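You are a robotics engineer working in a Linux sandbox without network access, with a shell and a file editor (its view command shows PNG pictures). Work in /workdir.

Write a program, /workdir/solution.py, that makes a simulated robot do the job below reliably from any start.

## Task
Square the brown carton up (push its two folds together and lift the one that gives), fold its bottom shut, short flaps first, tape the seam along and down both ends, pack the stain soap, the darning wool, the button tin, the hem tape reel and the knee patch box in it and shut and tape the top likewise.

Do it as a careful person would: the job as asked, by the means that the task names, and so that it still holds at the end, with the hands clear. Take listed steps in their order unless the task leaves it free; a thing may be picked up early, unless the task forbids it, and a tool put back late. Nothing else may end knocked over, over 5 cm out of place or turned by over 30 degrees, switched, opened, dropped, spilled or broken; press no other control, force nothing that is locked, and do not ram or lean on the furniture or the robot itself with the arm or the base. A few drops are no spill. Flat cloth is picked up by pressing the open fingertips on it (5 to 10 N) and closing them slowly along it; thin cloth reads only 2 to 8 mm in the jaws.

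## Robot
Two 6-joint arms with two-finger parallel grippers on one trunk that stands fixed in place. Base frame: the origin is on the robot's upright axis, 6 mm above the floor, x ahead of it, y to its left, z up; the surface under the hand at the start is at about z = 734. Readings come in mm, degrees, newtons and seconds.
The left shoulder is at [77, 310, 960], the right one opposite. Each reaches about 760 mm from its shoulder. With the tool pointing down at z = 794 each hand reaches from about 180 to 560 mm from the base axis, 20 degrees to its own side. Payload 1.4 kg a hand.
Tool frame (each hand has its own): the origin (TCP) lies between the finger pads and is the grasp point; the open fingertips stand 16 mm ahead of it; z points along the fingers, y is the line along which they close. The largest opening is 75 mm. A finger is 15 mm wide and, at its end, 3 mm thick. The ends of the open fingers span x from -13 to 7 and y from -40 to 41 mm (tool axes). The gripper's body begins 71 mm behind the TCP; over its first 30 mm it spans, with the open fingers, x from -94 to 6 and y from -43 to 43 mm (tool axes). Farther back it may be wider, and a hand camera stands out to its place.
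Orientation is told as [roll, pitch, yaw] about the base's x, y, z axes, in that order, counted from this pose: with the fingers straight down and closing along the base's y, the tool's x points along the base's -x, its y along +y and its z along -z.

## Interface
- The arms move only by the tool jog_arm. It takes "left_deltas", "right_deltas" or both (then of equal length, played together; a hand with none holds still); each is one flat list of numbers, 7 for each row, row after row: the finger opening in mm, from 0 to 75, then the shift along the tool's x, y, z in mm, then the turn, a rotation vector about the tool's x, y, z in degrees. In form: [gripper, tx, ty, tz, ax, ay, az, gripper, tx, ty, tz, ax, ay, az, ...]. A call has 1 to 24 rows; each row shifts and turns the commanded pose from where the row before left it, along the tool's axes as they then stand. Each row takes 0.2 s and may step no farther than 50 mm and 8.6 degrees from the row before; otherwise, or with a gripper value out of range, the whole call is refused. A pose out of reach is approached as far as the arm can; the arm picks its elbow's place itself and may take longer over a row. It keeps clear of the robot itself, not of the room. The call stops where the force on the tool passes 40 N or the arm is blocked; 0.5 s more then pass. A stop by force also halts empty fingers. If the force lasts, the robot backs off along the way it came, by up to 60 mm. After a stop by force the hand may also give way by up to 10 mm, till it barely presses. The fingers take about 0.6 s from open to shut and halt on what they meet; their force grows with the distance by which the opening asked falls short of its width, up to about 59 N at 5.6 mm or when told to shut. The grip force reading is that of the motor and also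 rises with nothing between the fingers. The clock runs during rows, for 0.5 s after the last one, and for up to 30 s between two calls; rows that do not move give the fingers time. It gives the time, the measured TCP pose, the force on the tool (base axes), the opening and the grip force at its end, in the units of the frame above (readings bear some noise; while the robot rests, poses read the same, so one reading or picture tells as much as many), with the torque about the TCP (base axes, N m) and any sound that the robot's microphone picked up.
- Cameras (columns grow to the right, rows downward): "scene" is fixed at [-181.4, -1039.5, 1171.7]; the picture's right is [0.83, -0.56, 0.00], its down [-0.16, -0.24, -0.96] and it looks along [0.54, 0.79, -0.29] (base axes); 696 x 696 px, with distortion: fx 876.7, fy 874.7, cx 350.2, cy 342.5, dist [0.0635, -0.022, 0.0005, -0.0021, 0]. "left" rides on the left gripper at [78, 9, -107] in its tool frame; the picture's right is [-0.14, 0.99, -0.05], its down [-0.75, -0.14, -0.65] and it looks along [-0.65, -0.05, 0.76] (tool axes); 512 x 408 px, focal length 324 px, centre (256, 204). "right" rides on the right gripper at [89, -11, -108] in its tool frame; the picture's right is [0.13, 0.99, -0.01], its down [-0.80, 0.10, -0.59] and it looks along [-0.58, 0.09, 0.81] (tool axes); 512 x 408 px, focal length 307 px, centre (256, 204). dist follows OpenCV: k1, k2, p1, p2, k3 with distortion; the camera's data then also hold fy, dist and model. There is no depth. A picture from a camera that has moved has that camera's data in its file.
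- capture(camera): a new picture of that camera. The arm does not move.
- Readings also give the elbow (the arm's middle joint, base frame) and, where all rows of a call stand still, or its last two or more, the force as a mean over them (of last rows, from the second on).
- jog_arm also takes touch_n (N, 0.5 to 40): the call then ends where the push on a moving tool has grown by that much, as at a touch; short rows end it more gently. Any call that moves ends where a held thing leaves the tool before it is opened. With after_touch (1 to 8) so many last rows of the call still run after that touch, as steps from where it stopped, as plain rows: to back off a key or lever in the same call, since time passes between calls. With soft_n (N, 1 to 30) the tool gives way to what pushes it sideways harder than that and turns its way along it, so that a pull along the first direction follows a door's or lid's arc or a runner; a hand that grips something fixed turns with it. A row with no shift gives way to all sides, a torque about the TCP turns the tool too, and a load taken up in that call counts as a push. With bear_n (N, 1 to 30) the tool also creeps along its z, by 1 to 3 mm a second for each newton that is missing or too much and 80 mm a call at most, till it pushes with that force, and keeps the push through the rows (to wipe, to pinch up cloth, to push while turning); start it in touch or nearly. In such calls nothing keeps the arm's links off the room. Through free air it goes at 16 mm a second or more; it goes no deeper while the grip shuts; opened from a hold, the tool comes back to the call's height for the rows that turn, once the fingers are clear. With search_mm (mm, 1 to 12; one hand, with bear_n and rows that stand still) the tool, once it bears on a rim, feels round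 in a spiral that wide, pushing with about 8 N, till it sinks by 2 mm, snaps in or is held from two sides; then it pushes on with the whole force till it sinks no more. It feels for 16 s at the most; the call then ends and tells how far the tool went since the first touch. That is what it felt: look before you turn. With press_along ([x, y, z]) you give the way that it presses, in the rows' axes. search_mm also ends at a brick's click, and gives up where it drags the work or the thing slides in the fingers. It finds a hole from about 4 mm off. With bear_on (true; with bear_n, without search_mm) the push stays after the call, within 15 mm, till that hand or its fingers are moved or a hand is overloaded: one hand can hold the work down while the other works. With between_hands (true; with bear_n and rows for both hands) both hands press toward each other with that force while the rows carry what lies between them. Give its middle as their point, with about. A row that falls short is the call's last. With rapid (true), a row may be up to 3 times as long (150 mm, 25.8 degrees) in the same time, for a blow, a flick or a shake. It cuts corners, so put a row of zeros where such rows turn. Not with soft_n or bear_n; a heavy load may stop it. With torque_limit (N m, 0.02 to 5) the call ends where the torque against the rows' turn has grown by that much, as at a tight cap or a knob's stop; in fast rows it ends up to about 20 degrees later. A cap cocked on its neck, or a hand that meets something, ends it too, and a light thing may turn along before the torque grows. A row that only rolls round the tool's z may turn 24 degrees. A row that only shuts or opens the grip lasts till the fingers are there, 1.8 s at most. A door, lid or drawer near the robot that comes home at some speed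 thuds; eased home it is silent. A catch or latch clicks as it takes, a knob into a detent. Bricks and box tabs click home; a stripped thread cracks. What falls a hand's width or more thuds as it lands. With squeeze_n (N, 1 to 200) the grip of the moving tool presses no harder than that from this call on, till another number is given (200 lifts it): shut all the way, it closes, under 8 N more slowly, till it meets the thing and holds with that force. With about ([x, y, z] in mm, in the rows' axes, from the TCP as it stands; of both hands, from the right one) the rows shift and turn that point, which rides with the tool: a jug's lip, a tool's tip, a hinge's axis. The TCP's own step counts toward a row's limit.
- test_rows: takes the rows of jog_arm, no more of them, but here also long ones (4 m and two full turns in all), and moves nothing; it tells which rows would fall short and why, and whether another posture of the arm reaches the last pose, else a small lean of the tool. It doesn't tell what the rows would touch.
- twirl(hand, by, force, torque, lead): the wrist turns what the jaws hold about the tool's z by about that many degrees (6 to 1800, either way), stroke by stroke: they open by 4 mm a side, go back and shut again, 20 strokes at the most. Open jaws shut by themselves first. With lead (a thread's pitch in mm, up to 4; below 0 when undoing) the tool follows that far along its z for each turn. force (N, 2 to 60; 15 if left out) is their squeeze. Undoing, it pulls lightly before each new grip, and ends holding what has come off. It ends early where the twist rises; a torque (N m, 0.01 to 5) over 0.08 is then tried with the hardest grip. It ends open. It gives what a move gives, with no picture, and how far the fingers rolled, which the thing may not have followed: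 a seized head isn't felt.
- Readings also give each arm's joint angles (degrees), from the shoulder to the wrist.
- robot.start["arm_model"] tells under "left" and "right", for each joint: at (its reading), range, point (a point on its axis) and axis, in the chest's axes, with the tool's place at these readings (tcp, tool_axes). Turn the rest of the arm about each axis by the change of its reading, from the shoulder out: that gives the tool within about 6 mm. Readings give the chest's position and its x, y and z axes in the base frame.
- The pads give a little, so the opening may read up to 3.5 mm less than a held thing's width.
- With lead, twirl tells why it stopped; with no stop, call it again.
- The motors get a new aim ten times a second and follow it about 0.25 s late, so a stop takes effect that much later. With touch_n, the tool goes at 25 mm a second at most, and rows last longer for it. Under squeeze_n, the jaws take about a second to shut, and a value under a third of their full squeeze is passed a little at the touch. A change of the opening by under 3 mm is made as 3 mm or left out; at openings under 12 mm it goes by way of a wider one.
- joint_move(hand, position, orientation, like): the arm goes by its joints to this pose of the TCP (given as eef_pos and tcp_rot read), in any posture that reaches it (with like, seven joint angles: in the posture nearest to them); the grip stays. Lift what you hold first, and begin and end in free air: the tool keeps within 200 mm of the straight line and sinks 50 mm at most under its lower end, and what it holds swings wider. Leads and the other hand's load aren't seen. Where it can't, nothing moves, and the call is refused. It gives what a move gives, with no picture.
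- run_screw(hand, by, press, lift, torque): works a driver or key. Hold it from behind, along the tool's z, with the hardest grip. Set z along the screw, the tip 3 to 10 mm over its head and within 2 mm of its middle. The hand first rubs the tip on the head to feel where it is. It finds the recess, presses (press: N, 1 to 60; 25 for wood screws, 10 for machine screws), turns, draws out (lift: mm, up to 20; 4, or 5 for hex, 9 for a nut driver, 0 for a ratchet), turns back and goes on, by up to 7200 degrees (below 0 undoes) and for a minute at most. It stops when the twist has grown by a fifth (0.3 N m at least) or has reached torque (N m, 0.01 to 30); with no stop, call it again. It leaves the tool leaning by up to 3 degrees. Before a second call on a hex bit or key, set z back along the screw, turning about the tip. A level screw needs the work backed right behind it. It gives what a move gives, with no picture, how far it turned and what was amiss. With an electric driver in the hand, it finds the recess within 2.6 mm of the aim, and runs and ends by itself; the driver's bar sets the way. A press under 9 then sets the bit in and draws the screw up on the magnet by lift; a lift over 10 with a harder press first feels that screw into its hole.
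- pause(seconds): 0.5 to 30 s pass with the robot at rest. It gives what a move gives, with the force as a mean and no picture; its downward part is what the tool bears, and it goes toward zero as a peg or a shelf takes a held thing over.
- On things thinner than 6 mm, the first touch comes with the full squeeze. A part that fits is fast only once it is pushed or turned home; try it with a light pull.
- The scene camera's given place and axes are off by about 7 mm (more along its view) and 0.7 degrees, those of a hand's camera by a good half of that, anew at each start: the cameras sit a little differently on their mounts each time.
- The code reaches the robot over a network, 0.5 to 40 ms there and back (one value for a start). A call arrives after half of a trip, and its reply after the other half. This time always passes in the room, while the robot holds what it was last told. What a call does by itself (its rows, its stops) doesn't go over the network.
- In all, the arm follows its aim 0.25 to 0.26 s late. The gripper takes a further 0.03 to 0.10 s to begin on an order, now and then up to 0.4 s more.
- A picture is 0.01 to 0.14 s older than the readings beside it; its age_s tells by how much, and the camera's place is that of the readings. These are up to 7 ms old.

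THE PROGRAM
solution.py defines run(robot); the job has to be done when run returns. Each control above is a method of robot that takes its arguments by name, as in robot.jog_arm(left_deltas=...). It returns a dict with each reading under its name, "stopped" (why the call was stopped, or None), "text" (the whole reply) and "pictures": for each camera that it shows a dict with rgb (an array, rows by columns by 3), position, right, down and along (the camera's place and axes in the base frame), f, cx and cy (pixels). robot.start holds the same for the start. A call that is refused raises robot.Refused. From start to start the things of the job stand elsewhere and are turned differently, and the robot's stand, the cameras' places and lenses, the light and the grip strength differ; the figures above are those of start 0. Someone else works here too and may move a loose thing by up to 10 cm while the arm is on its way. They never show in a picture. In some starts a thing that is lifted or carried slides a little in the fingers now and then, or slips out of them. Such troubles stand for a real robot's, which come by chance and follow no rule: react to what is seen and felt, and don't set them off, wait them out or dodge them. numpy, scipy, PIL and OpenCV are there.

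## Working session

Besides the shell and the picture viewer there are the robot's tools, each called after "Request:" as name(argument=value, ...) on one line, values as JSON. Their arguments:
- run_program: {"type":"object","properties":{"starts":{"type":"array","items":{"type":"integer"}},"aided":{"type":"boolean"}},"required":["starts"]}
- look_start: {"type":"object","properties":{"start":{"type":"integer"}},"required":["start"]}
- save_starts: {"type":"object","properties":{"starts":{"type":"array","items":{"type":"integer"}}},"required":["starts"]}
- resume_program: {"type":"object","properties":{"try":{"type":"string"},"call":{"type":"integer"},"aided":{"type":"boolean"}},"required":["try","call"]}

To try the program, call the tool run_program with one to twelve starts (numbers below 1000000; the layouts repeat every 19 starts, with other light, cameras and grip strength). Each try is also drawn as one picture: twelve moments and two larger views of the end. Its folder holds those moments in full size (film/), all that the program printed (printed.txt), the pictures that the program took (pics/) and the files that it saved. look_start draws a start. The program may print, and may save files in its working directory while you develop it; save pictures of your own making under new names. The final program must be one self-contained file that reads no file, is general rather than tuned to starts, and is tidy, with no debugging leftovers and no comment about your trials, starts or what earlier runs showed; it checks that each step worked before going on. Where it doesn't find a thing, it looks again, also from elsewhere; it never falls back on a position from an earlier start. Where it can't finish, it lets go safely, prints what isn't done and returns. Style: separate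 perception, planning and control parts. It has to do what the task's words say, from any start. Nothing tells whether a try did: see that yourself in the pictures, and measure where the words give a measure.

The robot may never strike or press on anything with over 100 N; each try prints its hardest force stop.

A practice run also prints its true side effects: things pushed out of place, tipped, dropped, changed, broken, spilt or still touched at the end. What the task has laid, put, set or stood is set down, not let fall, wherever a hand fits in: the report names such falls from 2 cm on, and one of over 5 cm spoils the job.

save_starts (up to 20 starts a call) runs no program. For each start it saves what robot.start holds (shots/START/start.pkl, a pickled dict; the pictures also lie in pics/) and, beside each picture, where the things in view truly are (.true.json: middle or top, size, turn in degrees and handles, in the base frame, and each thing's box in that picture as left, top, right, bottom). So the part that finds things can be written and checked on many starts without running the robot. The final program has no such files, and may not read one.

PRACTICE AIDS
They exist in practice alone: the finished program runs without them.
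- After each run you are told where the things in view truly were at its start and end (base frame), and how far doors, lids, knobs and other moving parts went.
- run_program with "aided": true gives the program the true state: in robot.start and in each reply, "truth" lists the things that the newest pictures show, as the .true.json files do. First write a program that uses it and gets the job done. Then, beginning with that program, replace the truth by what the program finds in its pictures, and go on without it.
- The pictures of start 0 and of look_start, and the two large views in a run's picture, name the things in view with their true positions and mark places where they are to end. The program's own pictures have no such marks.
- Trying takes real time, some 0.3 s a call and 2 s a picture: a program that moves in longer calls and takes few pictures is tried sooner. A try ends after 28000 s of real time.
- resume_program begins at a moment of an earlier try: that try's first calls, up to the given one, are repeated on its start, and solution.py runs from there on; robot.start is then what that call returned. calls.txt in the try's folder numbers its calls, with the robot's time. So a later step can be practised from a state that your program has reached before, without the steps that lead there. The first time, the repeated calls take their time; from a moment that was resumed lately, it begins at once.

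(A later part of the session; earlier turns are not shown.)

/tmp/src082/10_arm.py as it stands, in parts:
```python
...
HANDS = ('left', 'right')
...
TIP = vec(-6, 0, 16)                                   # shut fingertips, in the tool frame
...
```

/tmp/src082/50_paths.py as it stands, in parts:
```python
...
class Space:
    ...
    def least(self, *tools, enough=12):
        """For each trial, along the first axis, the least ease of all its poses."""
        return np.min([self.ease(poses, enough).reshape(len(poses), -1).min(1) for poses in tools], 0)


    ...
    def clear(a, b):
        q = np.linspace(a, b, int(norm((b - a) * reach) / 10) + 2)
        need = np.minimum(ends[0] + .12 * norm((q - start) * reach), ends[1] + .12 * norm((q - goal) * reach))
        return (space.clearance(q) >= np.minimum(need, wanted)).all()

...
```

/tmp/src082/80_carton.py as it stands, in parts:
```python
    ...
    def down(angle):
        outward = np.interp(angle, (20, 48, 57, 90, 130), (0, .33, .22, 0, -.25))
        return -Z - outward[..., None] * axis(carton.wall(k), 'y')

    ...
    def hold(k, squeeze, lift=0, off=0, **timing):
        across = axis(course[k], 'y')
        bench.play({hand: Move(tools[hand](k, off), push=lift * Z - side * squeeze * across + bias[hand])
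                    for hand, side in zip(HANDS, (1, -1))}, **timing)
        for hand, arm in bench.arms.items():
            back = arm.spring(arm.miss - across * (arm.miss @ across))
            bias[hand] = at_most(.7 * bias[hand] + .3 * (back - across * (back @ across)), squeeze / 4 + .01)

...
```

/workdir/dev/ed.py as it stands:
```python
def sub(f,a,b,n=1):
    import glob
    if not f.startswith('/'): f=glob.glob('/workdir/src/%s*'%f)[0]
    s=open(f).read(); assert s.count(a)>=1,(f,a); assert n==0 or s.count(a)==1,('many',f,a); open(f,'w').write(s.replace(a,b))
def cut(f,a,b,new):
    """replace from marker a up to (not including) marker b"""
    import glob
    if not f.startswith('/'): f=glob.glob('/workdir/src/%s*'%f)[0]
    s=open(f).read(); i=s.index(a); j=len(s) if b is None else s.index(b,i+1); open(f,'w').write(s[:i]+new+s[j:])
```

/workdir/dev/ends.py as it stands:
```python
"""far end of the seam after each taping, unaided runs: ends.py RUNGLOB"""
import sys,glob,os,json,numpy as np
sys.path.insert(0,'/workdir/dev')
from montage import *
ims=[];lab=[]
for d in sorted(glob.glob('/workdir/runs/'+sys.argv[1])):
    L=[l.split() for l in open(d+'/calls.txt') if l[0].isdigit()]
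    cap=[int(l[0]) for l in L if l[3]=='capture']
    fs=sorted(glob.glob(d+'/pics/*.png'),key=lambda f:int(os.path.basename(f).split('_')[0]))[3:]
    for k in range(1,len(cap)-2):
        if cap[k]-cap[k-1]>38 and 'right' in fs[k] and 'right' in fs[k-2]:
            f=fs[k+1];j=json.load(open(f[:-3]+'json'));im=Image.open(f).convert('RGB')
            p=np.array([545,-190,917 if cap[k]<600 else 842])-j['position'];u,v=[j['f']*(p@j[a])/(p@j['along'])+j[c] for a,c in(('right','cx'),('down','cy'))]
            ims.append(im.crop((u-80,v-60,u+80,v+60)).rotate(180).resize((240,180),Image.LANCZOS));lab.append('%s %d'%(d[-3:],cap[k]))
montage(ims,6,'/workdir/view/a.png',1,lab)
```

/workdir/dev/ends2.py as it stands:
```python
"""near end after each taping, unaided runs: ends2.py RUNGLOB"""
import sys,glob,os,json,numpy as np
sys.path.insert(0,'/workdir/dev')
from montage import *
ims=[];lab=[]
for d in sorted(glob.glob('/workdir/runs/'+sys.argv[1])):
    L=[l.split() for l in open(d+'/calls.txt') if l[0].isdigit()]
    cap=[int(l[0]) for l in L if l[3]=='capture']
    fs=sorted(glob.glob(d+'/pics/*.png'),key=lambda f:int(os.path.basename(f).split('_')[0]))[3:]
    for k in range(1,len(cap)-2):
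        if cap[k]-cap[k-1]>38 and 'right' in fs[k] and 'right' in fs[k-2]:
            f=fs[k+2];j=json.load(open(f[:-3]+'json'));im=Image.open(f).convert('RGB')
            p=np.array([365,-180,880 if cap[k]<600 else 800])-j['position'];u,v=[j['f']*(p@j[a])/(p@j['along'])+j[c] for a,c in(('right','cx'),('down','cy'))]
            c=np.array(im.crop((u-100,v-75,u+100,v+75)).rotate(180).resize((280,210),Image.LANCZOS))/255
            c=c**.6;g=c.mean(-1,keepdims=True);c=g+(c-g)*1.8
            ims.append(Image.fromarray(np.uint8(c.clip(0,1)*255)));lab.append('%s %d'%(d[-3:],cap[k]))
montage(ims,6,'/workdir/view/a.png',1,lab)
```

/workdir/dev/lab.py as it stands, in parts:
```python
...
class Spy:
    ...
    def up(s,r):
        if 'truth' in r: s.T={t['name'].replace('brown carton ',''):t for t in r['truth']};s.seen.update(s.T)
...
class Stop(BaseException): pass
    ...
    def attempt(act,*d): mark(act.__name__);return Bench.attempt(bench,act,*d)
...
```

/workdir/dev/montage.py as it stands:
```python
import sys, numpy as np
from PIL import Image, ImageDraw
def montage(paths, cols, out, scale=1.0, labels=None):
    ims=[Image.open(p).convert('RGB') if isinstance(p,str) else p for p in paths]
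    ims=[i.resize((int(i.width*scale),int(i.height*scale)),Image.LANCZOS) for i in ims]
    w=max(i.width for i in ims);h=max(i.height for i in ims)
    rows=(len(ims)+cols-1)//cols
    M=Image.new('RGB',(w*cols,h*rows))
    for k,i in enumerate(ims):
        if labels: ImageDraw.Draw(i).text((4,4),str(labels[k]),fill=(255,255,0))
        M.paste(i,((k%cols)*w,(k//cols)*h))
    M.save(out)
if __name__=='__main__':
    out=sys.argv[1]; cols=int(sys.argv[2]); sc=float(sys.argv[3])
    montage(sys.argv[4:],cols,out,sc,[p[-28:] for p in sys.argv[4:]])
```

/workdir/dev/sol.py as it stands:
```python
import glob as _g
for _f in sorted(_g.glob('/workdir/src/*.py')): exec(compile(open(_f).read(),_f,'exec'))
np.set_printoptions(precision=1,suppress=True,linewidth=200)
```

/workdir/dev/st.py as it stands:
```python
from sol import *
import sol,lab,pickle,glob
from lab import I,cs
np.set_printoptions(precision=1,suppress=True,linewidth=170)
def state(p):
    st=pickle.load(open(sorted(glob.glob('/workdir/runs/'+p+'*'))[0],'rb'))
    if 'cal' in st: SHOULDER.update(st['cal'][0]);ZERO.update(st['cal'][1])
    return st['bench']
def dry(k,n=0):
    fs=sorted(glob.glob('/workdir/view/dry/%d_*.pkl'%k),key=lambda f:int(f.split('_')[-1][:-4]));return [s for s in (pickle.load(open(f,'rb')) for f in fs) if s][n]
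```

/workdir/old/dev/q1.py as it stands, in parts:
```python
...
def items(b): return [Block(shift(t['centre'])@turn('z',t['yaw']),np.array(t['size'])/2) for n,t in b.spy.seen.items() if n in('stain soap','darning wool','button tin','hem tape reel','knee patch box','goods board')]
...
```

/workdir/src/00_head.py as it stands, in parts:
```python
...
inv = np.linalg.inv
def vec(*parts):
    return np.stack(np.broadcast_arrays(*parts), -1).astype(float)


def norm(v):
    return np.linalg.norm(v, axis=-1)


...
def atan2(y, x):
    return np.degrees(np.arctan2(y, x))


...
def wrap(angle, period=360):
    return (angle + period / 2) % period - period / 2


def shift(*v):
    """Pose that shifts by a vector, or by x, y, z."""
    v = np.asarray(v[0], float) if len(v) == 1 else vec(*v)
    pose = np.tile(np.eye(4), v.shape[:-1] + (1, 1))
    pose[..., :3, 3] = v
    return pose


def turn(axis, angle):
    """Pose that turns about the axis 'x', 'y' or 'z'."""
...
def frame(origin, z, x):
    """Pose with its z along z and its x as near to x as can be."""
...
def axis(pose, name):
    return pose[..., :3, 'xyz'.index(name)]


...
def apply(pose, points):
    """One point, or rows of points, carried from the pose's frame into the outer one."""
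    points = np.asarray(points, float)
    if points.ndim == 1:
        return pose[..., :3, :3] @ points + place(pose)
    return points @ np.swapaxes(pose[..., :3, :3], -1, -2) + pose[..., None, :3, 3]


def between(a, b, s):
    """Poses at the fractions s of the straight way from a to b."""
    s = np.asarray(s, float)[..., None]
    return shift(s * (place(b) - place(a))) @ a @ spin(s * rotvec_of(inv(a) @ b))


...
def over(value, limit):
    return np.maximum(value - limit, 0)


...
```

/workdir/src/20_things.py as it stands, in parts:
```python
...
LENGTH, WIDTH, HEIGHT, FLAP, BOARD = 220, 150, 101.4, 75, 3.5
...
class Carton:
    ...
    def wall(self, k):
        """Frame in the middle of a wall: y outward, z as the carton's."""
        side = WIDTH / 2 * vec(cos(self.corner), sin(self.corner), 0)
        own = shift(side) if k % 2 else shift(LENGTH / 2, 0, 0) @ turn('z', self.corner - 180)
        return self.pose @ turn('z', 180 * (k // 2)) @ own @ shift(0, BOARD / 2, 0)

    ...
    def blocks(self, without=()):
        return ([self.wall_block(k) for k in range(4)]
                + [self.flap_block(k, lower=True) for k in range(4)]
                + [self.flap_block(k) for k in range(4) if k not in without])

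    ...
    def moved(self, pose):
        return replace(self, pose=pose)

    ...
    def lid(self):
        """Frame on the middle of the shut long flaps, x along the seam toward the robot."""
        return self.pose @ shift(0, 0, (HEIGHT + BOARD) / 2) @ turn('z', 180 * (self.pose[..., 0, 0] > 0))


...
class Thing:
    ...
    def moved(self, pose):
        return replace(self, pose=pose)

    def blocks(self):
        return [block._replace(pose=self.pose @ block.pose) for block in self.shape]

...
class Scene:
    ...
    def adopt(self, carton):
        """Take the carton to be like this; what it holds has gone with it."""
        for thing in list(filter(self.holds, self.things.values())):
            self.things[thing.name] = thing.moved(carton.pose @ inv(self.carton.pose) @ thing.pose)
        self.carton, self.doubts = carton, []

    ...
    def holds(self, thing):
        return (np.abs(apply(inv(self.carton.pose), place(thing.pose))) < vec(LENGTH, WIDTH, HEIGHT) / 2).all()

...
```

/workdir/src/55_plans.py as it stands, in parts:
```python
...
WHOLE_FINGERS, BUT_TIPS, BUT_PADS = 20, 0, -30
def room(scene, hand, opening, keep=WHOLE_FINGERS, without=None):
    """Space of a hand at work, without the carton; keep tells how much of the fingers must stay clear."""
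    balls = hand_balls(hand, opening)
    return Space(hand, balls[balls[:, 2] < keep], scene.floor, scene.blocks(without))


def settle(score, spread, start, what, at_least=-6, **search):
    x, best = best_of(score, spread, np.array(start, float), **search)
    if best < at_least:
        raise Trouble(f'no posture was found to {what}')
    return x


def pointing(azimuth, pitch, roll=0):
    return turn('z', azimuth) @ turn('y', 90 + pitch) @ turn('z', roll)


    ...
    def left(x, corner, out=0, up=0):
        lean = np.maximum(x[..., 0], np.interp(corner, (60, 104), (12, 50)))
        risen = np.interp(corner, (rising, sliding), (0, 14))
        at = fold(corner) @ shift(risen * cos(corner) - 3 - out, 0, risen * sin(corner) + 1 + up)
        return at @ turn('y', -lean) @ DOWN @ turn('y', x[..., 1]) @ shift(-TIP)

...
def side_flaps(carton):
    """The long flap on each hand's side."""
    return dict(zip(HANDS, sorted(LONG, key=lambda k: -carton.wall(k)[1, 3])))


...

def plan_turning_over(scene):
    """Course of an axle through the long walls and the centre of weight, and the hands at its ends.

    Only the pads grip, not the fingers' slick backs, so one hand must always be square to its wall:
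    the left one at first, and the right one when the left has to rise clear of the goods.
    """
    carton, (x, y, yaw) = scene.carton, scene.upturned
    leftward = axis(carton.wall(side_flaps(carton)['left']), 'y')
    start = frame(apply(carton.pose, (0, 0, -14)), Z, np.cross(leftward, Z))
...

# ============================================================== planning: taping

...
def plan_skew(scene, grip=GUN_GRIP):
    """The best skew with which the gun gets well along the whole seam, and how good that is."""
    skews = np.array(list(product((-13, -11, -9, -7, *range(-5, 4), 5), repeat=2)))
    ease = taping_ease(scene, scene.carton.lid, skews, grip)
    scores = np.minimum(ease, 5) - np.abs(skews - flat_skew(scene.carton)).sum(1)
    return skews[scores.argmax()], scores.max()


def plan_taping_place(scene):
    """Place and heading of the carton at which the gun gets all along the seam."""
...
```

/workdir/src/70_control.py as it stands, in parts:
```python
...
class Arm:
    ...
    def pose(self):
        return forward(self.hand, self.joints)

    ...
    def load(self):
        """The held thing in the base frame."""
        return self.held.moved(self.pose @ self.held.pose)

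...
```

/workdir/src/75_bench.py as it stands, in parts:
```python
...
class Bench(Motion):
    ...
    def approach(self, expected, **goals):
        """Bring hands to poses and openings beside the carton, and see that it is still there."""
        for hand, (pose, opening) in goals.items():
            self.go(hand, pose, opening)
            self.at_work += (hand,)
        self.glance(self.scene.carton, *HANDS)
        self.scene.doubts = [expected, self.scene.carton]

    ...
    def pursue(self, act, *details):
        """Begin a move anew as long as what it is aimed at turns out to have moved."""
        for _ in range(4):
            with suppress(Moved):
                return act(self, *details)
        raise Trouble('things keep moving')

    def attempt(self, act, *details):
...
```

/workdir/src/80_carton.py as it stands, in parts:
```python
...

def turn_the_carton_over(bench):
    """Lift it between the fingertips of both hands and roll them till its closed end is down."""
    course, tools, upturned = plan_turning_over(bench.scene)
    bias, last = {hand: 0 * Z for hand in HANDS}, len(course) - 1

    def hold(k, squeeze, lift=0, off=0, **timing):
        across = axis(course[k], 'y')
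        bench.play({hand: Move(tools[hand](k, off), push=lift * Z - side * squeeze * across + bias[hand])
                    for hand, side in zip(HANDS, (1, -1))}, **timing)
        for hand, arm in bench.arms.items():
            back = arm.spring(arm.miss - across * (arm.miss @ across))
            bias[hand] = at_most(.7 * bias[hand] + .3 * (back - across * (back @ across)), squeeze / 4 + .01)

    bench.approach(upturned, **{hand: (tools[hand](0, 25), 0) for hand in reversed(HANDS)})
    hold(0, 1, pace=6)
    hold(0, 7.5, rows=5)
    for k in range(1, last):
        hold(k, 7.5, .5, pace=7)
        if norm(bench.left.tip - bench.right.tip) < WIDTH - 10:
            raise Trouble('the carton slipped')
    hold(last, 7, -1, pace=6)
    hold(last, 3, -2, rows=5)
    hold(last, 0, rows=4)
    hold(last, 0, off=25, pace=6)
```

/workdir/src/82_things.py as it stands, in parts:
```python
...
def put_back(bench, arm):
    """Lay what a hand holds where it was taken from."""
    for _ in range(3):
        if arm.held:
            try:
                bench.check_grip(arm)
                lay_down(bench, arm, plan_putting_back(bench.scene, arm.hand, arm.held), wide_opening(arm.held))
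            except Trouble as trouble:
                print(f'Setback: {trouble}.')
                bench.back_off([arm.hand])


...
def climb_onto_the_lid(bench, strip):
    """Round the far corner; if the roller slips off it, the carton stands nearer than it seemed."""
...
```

View /workdir/view/a.png

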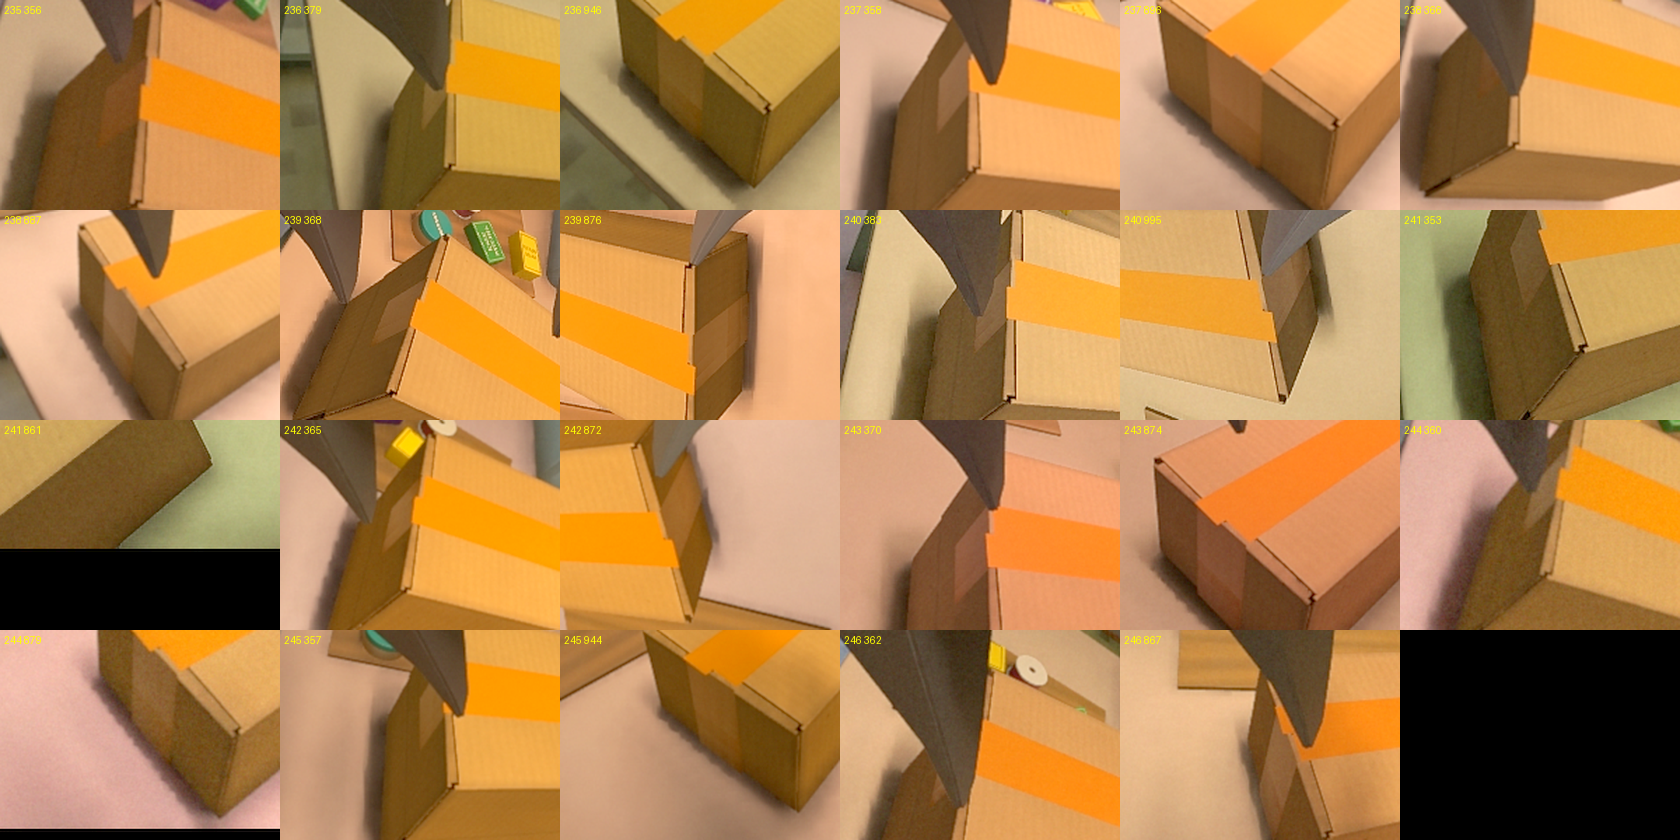

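```bash
cd /workdir && cat > /tmp/e3.py <<'E'
import sys; sys.path.insert(0,'/workdir/dev')
from ed import *
cut('55','def plan_turning_over(','# ============================================================== planning: taping','''def axle_through(carton, height):
    """A level frame in the carton's middle at that height above it, y toward the long wall on the left."""
    leftward = axis(carton.wall(side_flaps(carton)['left']), 'y')
    return frame(apply(carton.pose, height * Z), Z, np.cross(leftward, Z))


def plan_clamp(scene, hand, course, rolled, tilting, duty):
    """Shut fingertips at this hand's end of an axle through the long walls, by the step of its course.

    Only the pads grip, not the fingers' slick backs; duty tells when this hand has to be square to its wall.
    """
    side, checked = 1 if hand == 'left' else -1, [0, 3, 5, 7, 9, 11, 12, 13]
    outside = [block for thing in scene.things.values() if not scene.holds(thing) for block in thing.blocks()]
    space = replace(room(scene, hand, 0, BUT_PADS), blocks=[scene.backdrop, *outside])
    inward = -side * axis(course[checked], 'y') - .05 * Z

    def tool(p, k, off=0):
        tilt = p[..., :2] + p[..., 3:] * np.interp(k, *tilting)[..., None]
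        at = course[k] @ shift(0, side * (WIDTH / 2 + BOARD + 2 + off), 0)
        return at @ pointing(tilt[..., 0] - 90 * side, tilt[..., 1], p[..., 2] - side * rolled[k]) @ shift(-TIP)

    def score(p):
        poses = tool(p[:, None], checked)
        edgewise, flatwise = ((axis(poses, name) * inward).sum(-1) for name in 'xy')
        skew = np.max([np.abs(flatwise), .03 - edgewise, edgewise - .35], 0)
        ease = space.least(poses, tool(p[:, None], [0, 13], 25), enough=8)
        return ease - skew**2 @ duty - over(skew, .5).max(1) * 60 - .03 * norm(p[:, 3:])

    starts = [(*tilt, roll, -tilt[0], 5) for tilt in ((0, 8), (-16, 22)) for roll in range(15, 360, 60)]
    p = settle(score, (8, 6, 25, 8, 10), starts, 'take the carton between the hands', -10, rounds=9, count=400)
    return lambda *where: tool(p, *where)


def plan_turning_over(scene):
    """Course of an axle through the centre of weight, the hands at its ends, and the carton as it ends up.

    The left hand is square to its wall at first, and the right one when the left has to rise clear of the goods.
    """
    carton, (x, y, yaw) = scene.carton, scene.upturned
    start, end = axle_through(carton, -14), shift(x, y, scene.floor + 14 + (HEIGHT + BOARD) / 2) @ turn('z', yaw)
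    by = 45 + wrap(135 - atan2(*axis(inv(start) @ carton.pose, 'z')[::2]))
    share = np.clip(np.arange(-3, 11) / 6, 0, 1)
    course = between(start, end, share)
    course[:, 2, 3] = np.interp(range(14), (0, 3, 9, 13),
                                (start[2, 3], scene.floor + 195, scene.floor + 170, end[2, 3]))
    parts = {'left': (((10, 11, 12, 13), (0, .1, .5, 1)), (90, 90, 90, 90, 90, 90, 10, 3)),
             'right': (((3, 9), (0, 1)), (2, 2, 2, 2, 30, 60, 90, 90))}
    tools = {hand: plan_clamp(scene, hand, course, by * share, *part) for hand, part in parts.items()}
    return course, tools, carton.moved(end @ turn('y', by) @ inv(start) @ carton.pose)


def plan_shifting(scene, x, y, yaw):
    """Likewise for sliding a carton that has no open flap to take it by."""
    carton = scene.carton
    start = axle_through(carton, max(scene.floor + 72 - carton.pose[2, 3], -25))
    course = between(start, shift(x, y, start[2, 3]) @ turn('z', wrap(yaw, 180)), np.linspace(0, 1, 14))
    tools = {hand: plan_clamp(scene, hand, course, np.zeros(14), ((0, 13), (0, 1)), [12] * 8) for hand in HANDS}
    return course, tools, carton.moved(course[-1] @ inv(start) @ carton.pose)


''')
sub('80','''def turn_the_carton_over(bench):
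    """Lift it between the fingertips of both hands and roll them till its closed end is down."""
    course, tools, upturned = plan_turning_over(bench.scene)
''','''def carry_the_carton(bench, course, tools, expected):
    """Take it between the fingertips of both hands and lead it along a course."""
''')
sub('80',"bench.approach(upturned, **","bench.approach(expected, **")
sub('80','''    hold(last, 0, off=25, pace=6)
''','''    hold(last, 0, off=25, pace=6)


def turn_the_carton_over(bench):
    carry_the_carton(bench, *plan_turning_over(bench.scene))


def shift_the_carton(bench):
    """Bring the folded carton back to where it can be taped."""
    carry_the_carton(bench, *plan_shifting(bench.scene, *plan_taping_place(bench.scene)))
''')
sub('90','''    for _ in range(3):
        drawn = bench.attempt(tape_the_seam)
''','''    for _ in range(4):
        if plan_skew(bench.scene)[1] < -9:
            bench.attempt(shift_the_carton)
        drawn = bench.attempt(tape_the_seam)
''')
E
python3 /tmp/e3.py; cat > dev/o5.py <<'E'
from st import *
import sys
B=[];ob=sol.best_of
def bo(*a,**k):
    r=ob(*a,**k)
    if len(r[0])==5: B.append('%.0f'%r[1])
    return r
sol.best_of=bo
for d in sys.argv[1:]:
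    for l in open('/workdir/runs/'+d+'/log.txt'):
        if l.startswith('MARK') and 'tape_the_seam' in l:
            o=[]
            for x,y,yaw in((380,-70,-41),(386,-105,-24),(400,-190,0),(540,-190,0),(460,-280,5),(460,-100,0),(450,-170,20),(450,-170,-25),(520,-250,15)):
                s=state('%s/s_%04d'%(d,int(l.split()[1])))['scene'];s.adopt(s.carton.moved(shift(x,y,s.carton.pose[2,3])@turn('z',yaw+180*(s.carton.pose[0,0]<0))));B.clear()
                sc=plan_skew(s)[1]
                try: plan_shifting(s,*plan_taping_place(s));r=''
                except Trouble: r='!'
                o.append('%.0f:%s%s'%(sc,'/'.join(B),r))
            print(d[-3:],l.split()[1],*o,flush=True)
E
time (dev/py dev/o5.py 115_start227 115_start230 & dev/py dev/o5.py 115_start231 115_start233; wait)
```

```text
227 292 -59:8/5 -40:8/8 -28:8/8 -36:8/8 -37:8/7 5:8/8 -38:8/7 -24:8/8 -99:8/6
231 281 -60:8/0 -40:8/8 -33:8/8 -13:8/8 -31:8/7 5:8/8 -29:8/7 -22:8/8 -79:8/6
227 821 -58:8/2 -39:8/8 -23:8/8 -31:8/8 -17:8/7 -21:8/8 -18:8/7 -35:8/8 -70:8/6
231 780 -59:8/2 -39:8/8 -27:8/8 -25:8/8 -12:8/7 -22:8/8 -11:8/7 -34:8/8 -53:8/6
230 289 -63:8/4 -43:8/8 -34:8/8 -31:8/8 -38:8/7 4:8/8 -36:8/7 -26:8/8 -94:8/6
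233 289 -61:8/0 -42:8/8 -32:8/8 -27:8/8 -34:8/7 5:8/8 -34:8/7 -25:8/8 -88:8/5
230 795 -62:8/0 -42:8/8 -20:8/8 -6:8/8 -18:8/7 -20:8/8 -16:8/7 -37:8/8 -64:8/6
233 811 -60:8/-1 -41:8/8 -22:8/8 -12:8/8 -16:8/4 -22:8/8 -14:8/6 -36:8/8 -61:8/5
real	0m29.818s
user	0m56.655s
sys	0m0.632s
```

```bash
cd /workdir && cat dev/dryall; time dev/dryall 19
```

```text
#!/bin/bash
# dev/dryall [first]: dry runs of 19 starts; prints only what is not plain OK
cd /workdir; a=${1:-0}; (dev/py dev/lab.py $(seq $a $((a+9))) > /tmp/o1 2>&1 &  dev/py dev/lab.py $(seq $((a+10)) $((a+18))) > /tmp/o2 2>&1; wait)
cat /tmp/o1 /tmp/o2 | sed 's/The carton is packed and sealed./OK/; s/Setback: //g; s/no posture was found to/NP/g; s/real.*cpu [0-9]*//' > /tmp/o3
echo "plain OK: $(grep -c "\['OK'\]" /tmp/o3)"; grep -E '^[0-9]+ END' /tmp/o3 | grep -v "\['OK'\]" | cut -c1-300; grep Error /tmp/o3 | sort | uniq -c
plain OK: 19
real	5m55.938s
user	10m38.339s
sys	0m1.531s
```

Request:
save_starts(starts=[247,248,249,250])

```text
shots/247: start.pkl, pics/000_scene.true.json, pics/000_right.true.json, pics/000_left.true.json
shots/248: start.pkl, pics/000_scene.true.json, pics/000_right.true.json, pics/000_left.true.json
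shots/249: start.pkl, pics/000_scene.true.json, pics/000_right.true.json, pics/000_left.true.json
shots/250: start.pkl, pics/000_scene.true.json, pics/000_right.true.json, pics/000_left.true.json
```

```bash
cd /workdir && cat > dev/v1.py <<'E'
import pickle,sol
def which():
    for k in (247,248,249,250):
        S=pickle.load(open('/workdir/shots/%d/start.pkl'%k,'rb'))
        if sum(norm(vec(*S['pictures'][h]['position'])-spy.start['pictures'][h]['position']) for h in ('left','right','scene'))<2: return k
K=which();P('hook',K)
if K in (247,248):
    def displace(b): carry_the_carton(b,*plan_shifting(b.scene,*((400,-135,-25) if K==247 else (500,-250,12))))
    def wrapped(fn):
        def g(b): b.attempt(displace);fn(b)
        return g
    sol.STEPS=[(w,wrapped(fn) if w.startswith('tape') else fn) for w,fn in sol.STEPS]
if K in (249,250):
    def climb(b,strip):
        strip.lid=strip.lid@shift(-15 if K==249 else -21,0,0);climb_onto_the_lid(b,strip)
    sol.climb_onto_the_lid=climb
E
rm -rf old/src120; cp -r src old/src120; dev/use "real='all',first='v1.py'"
```

```text
(no output)
```

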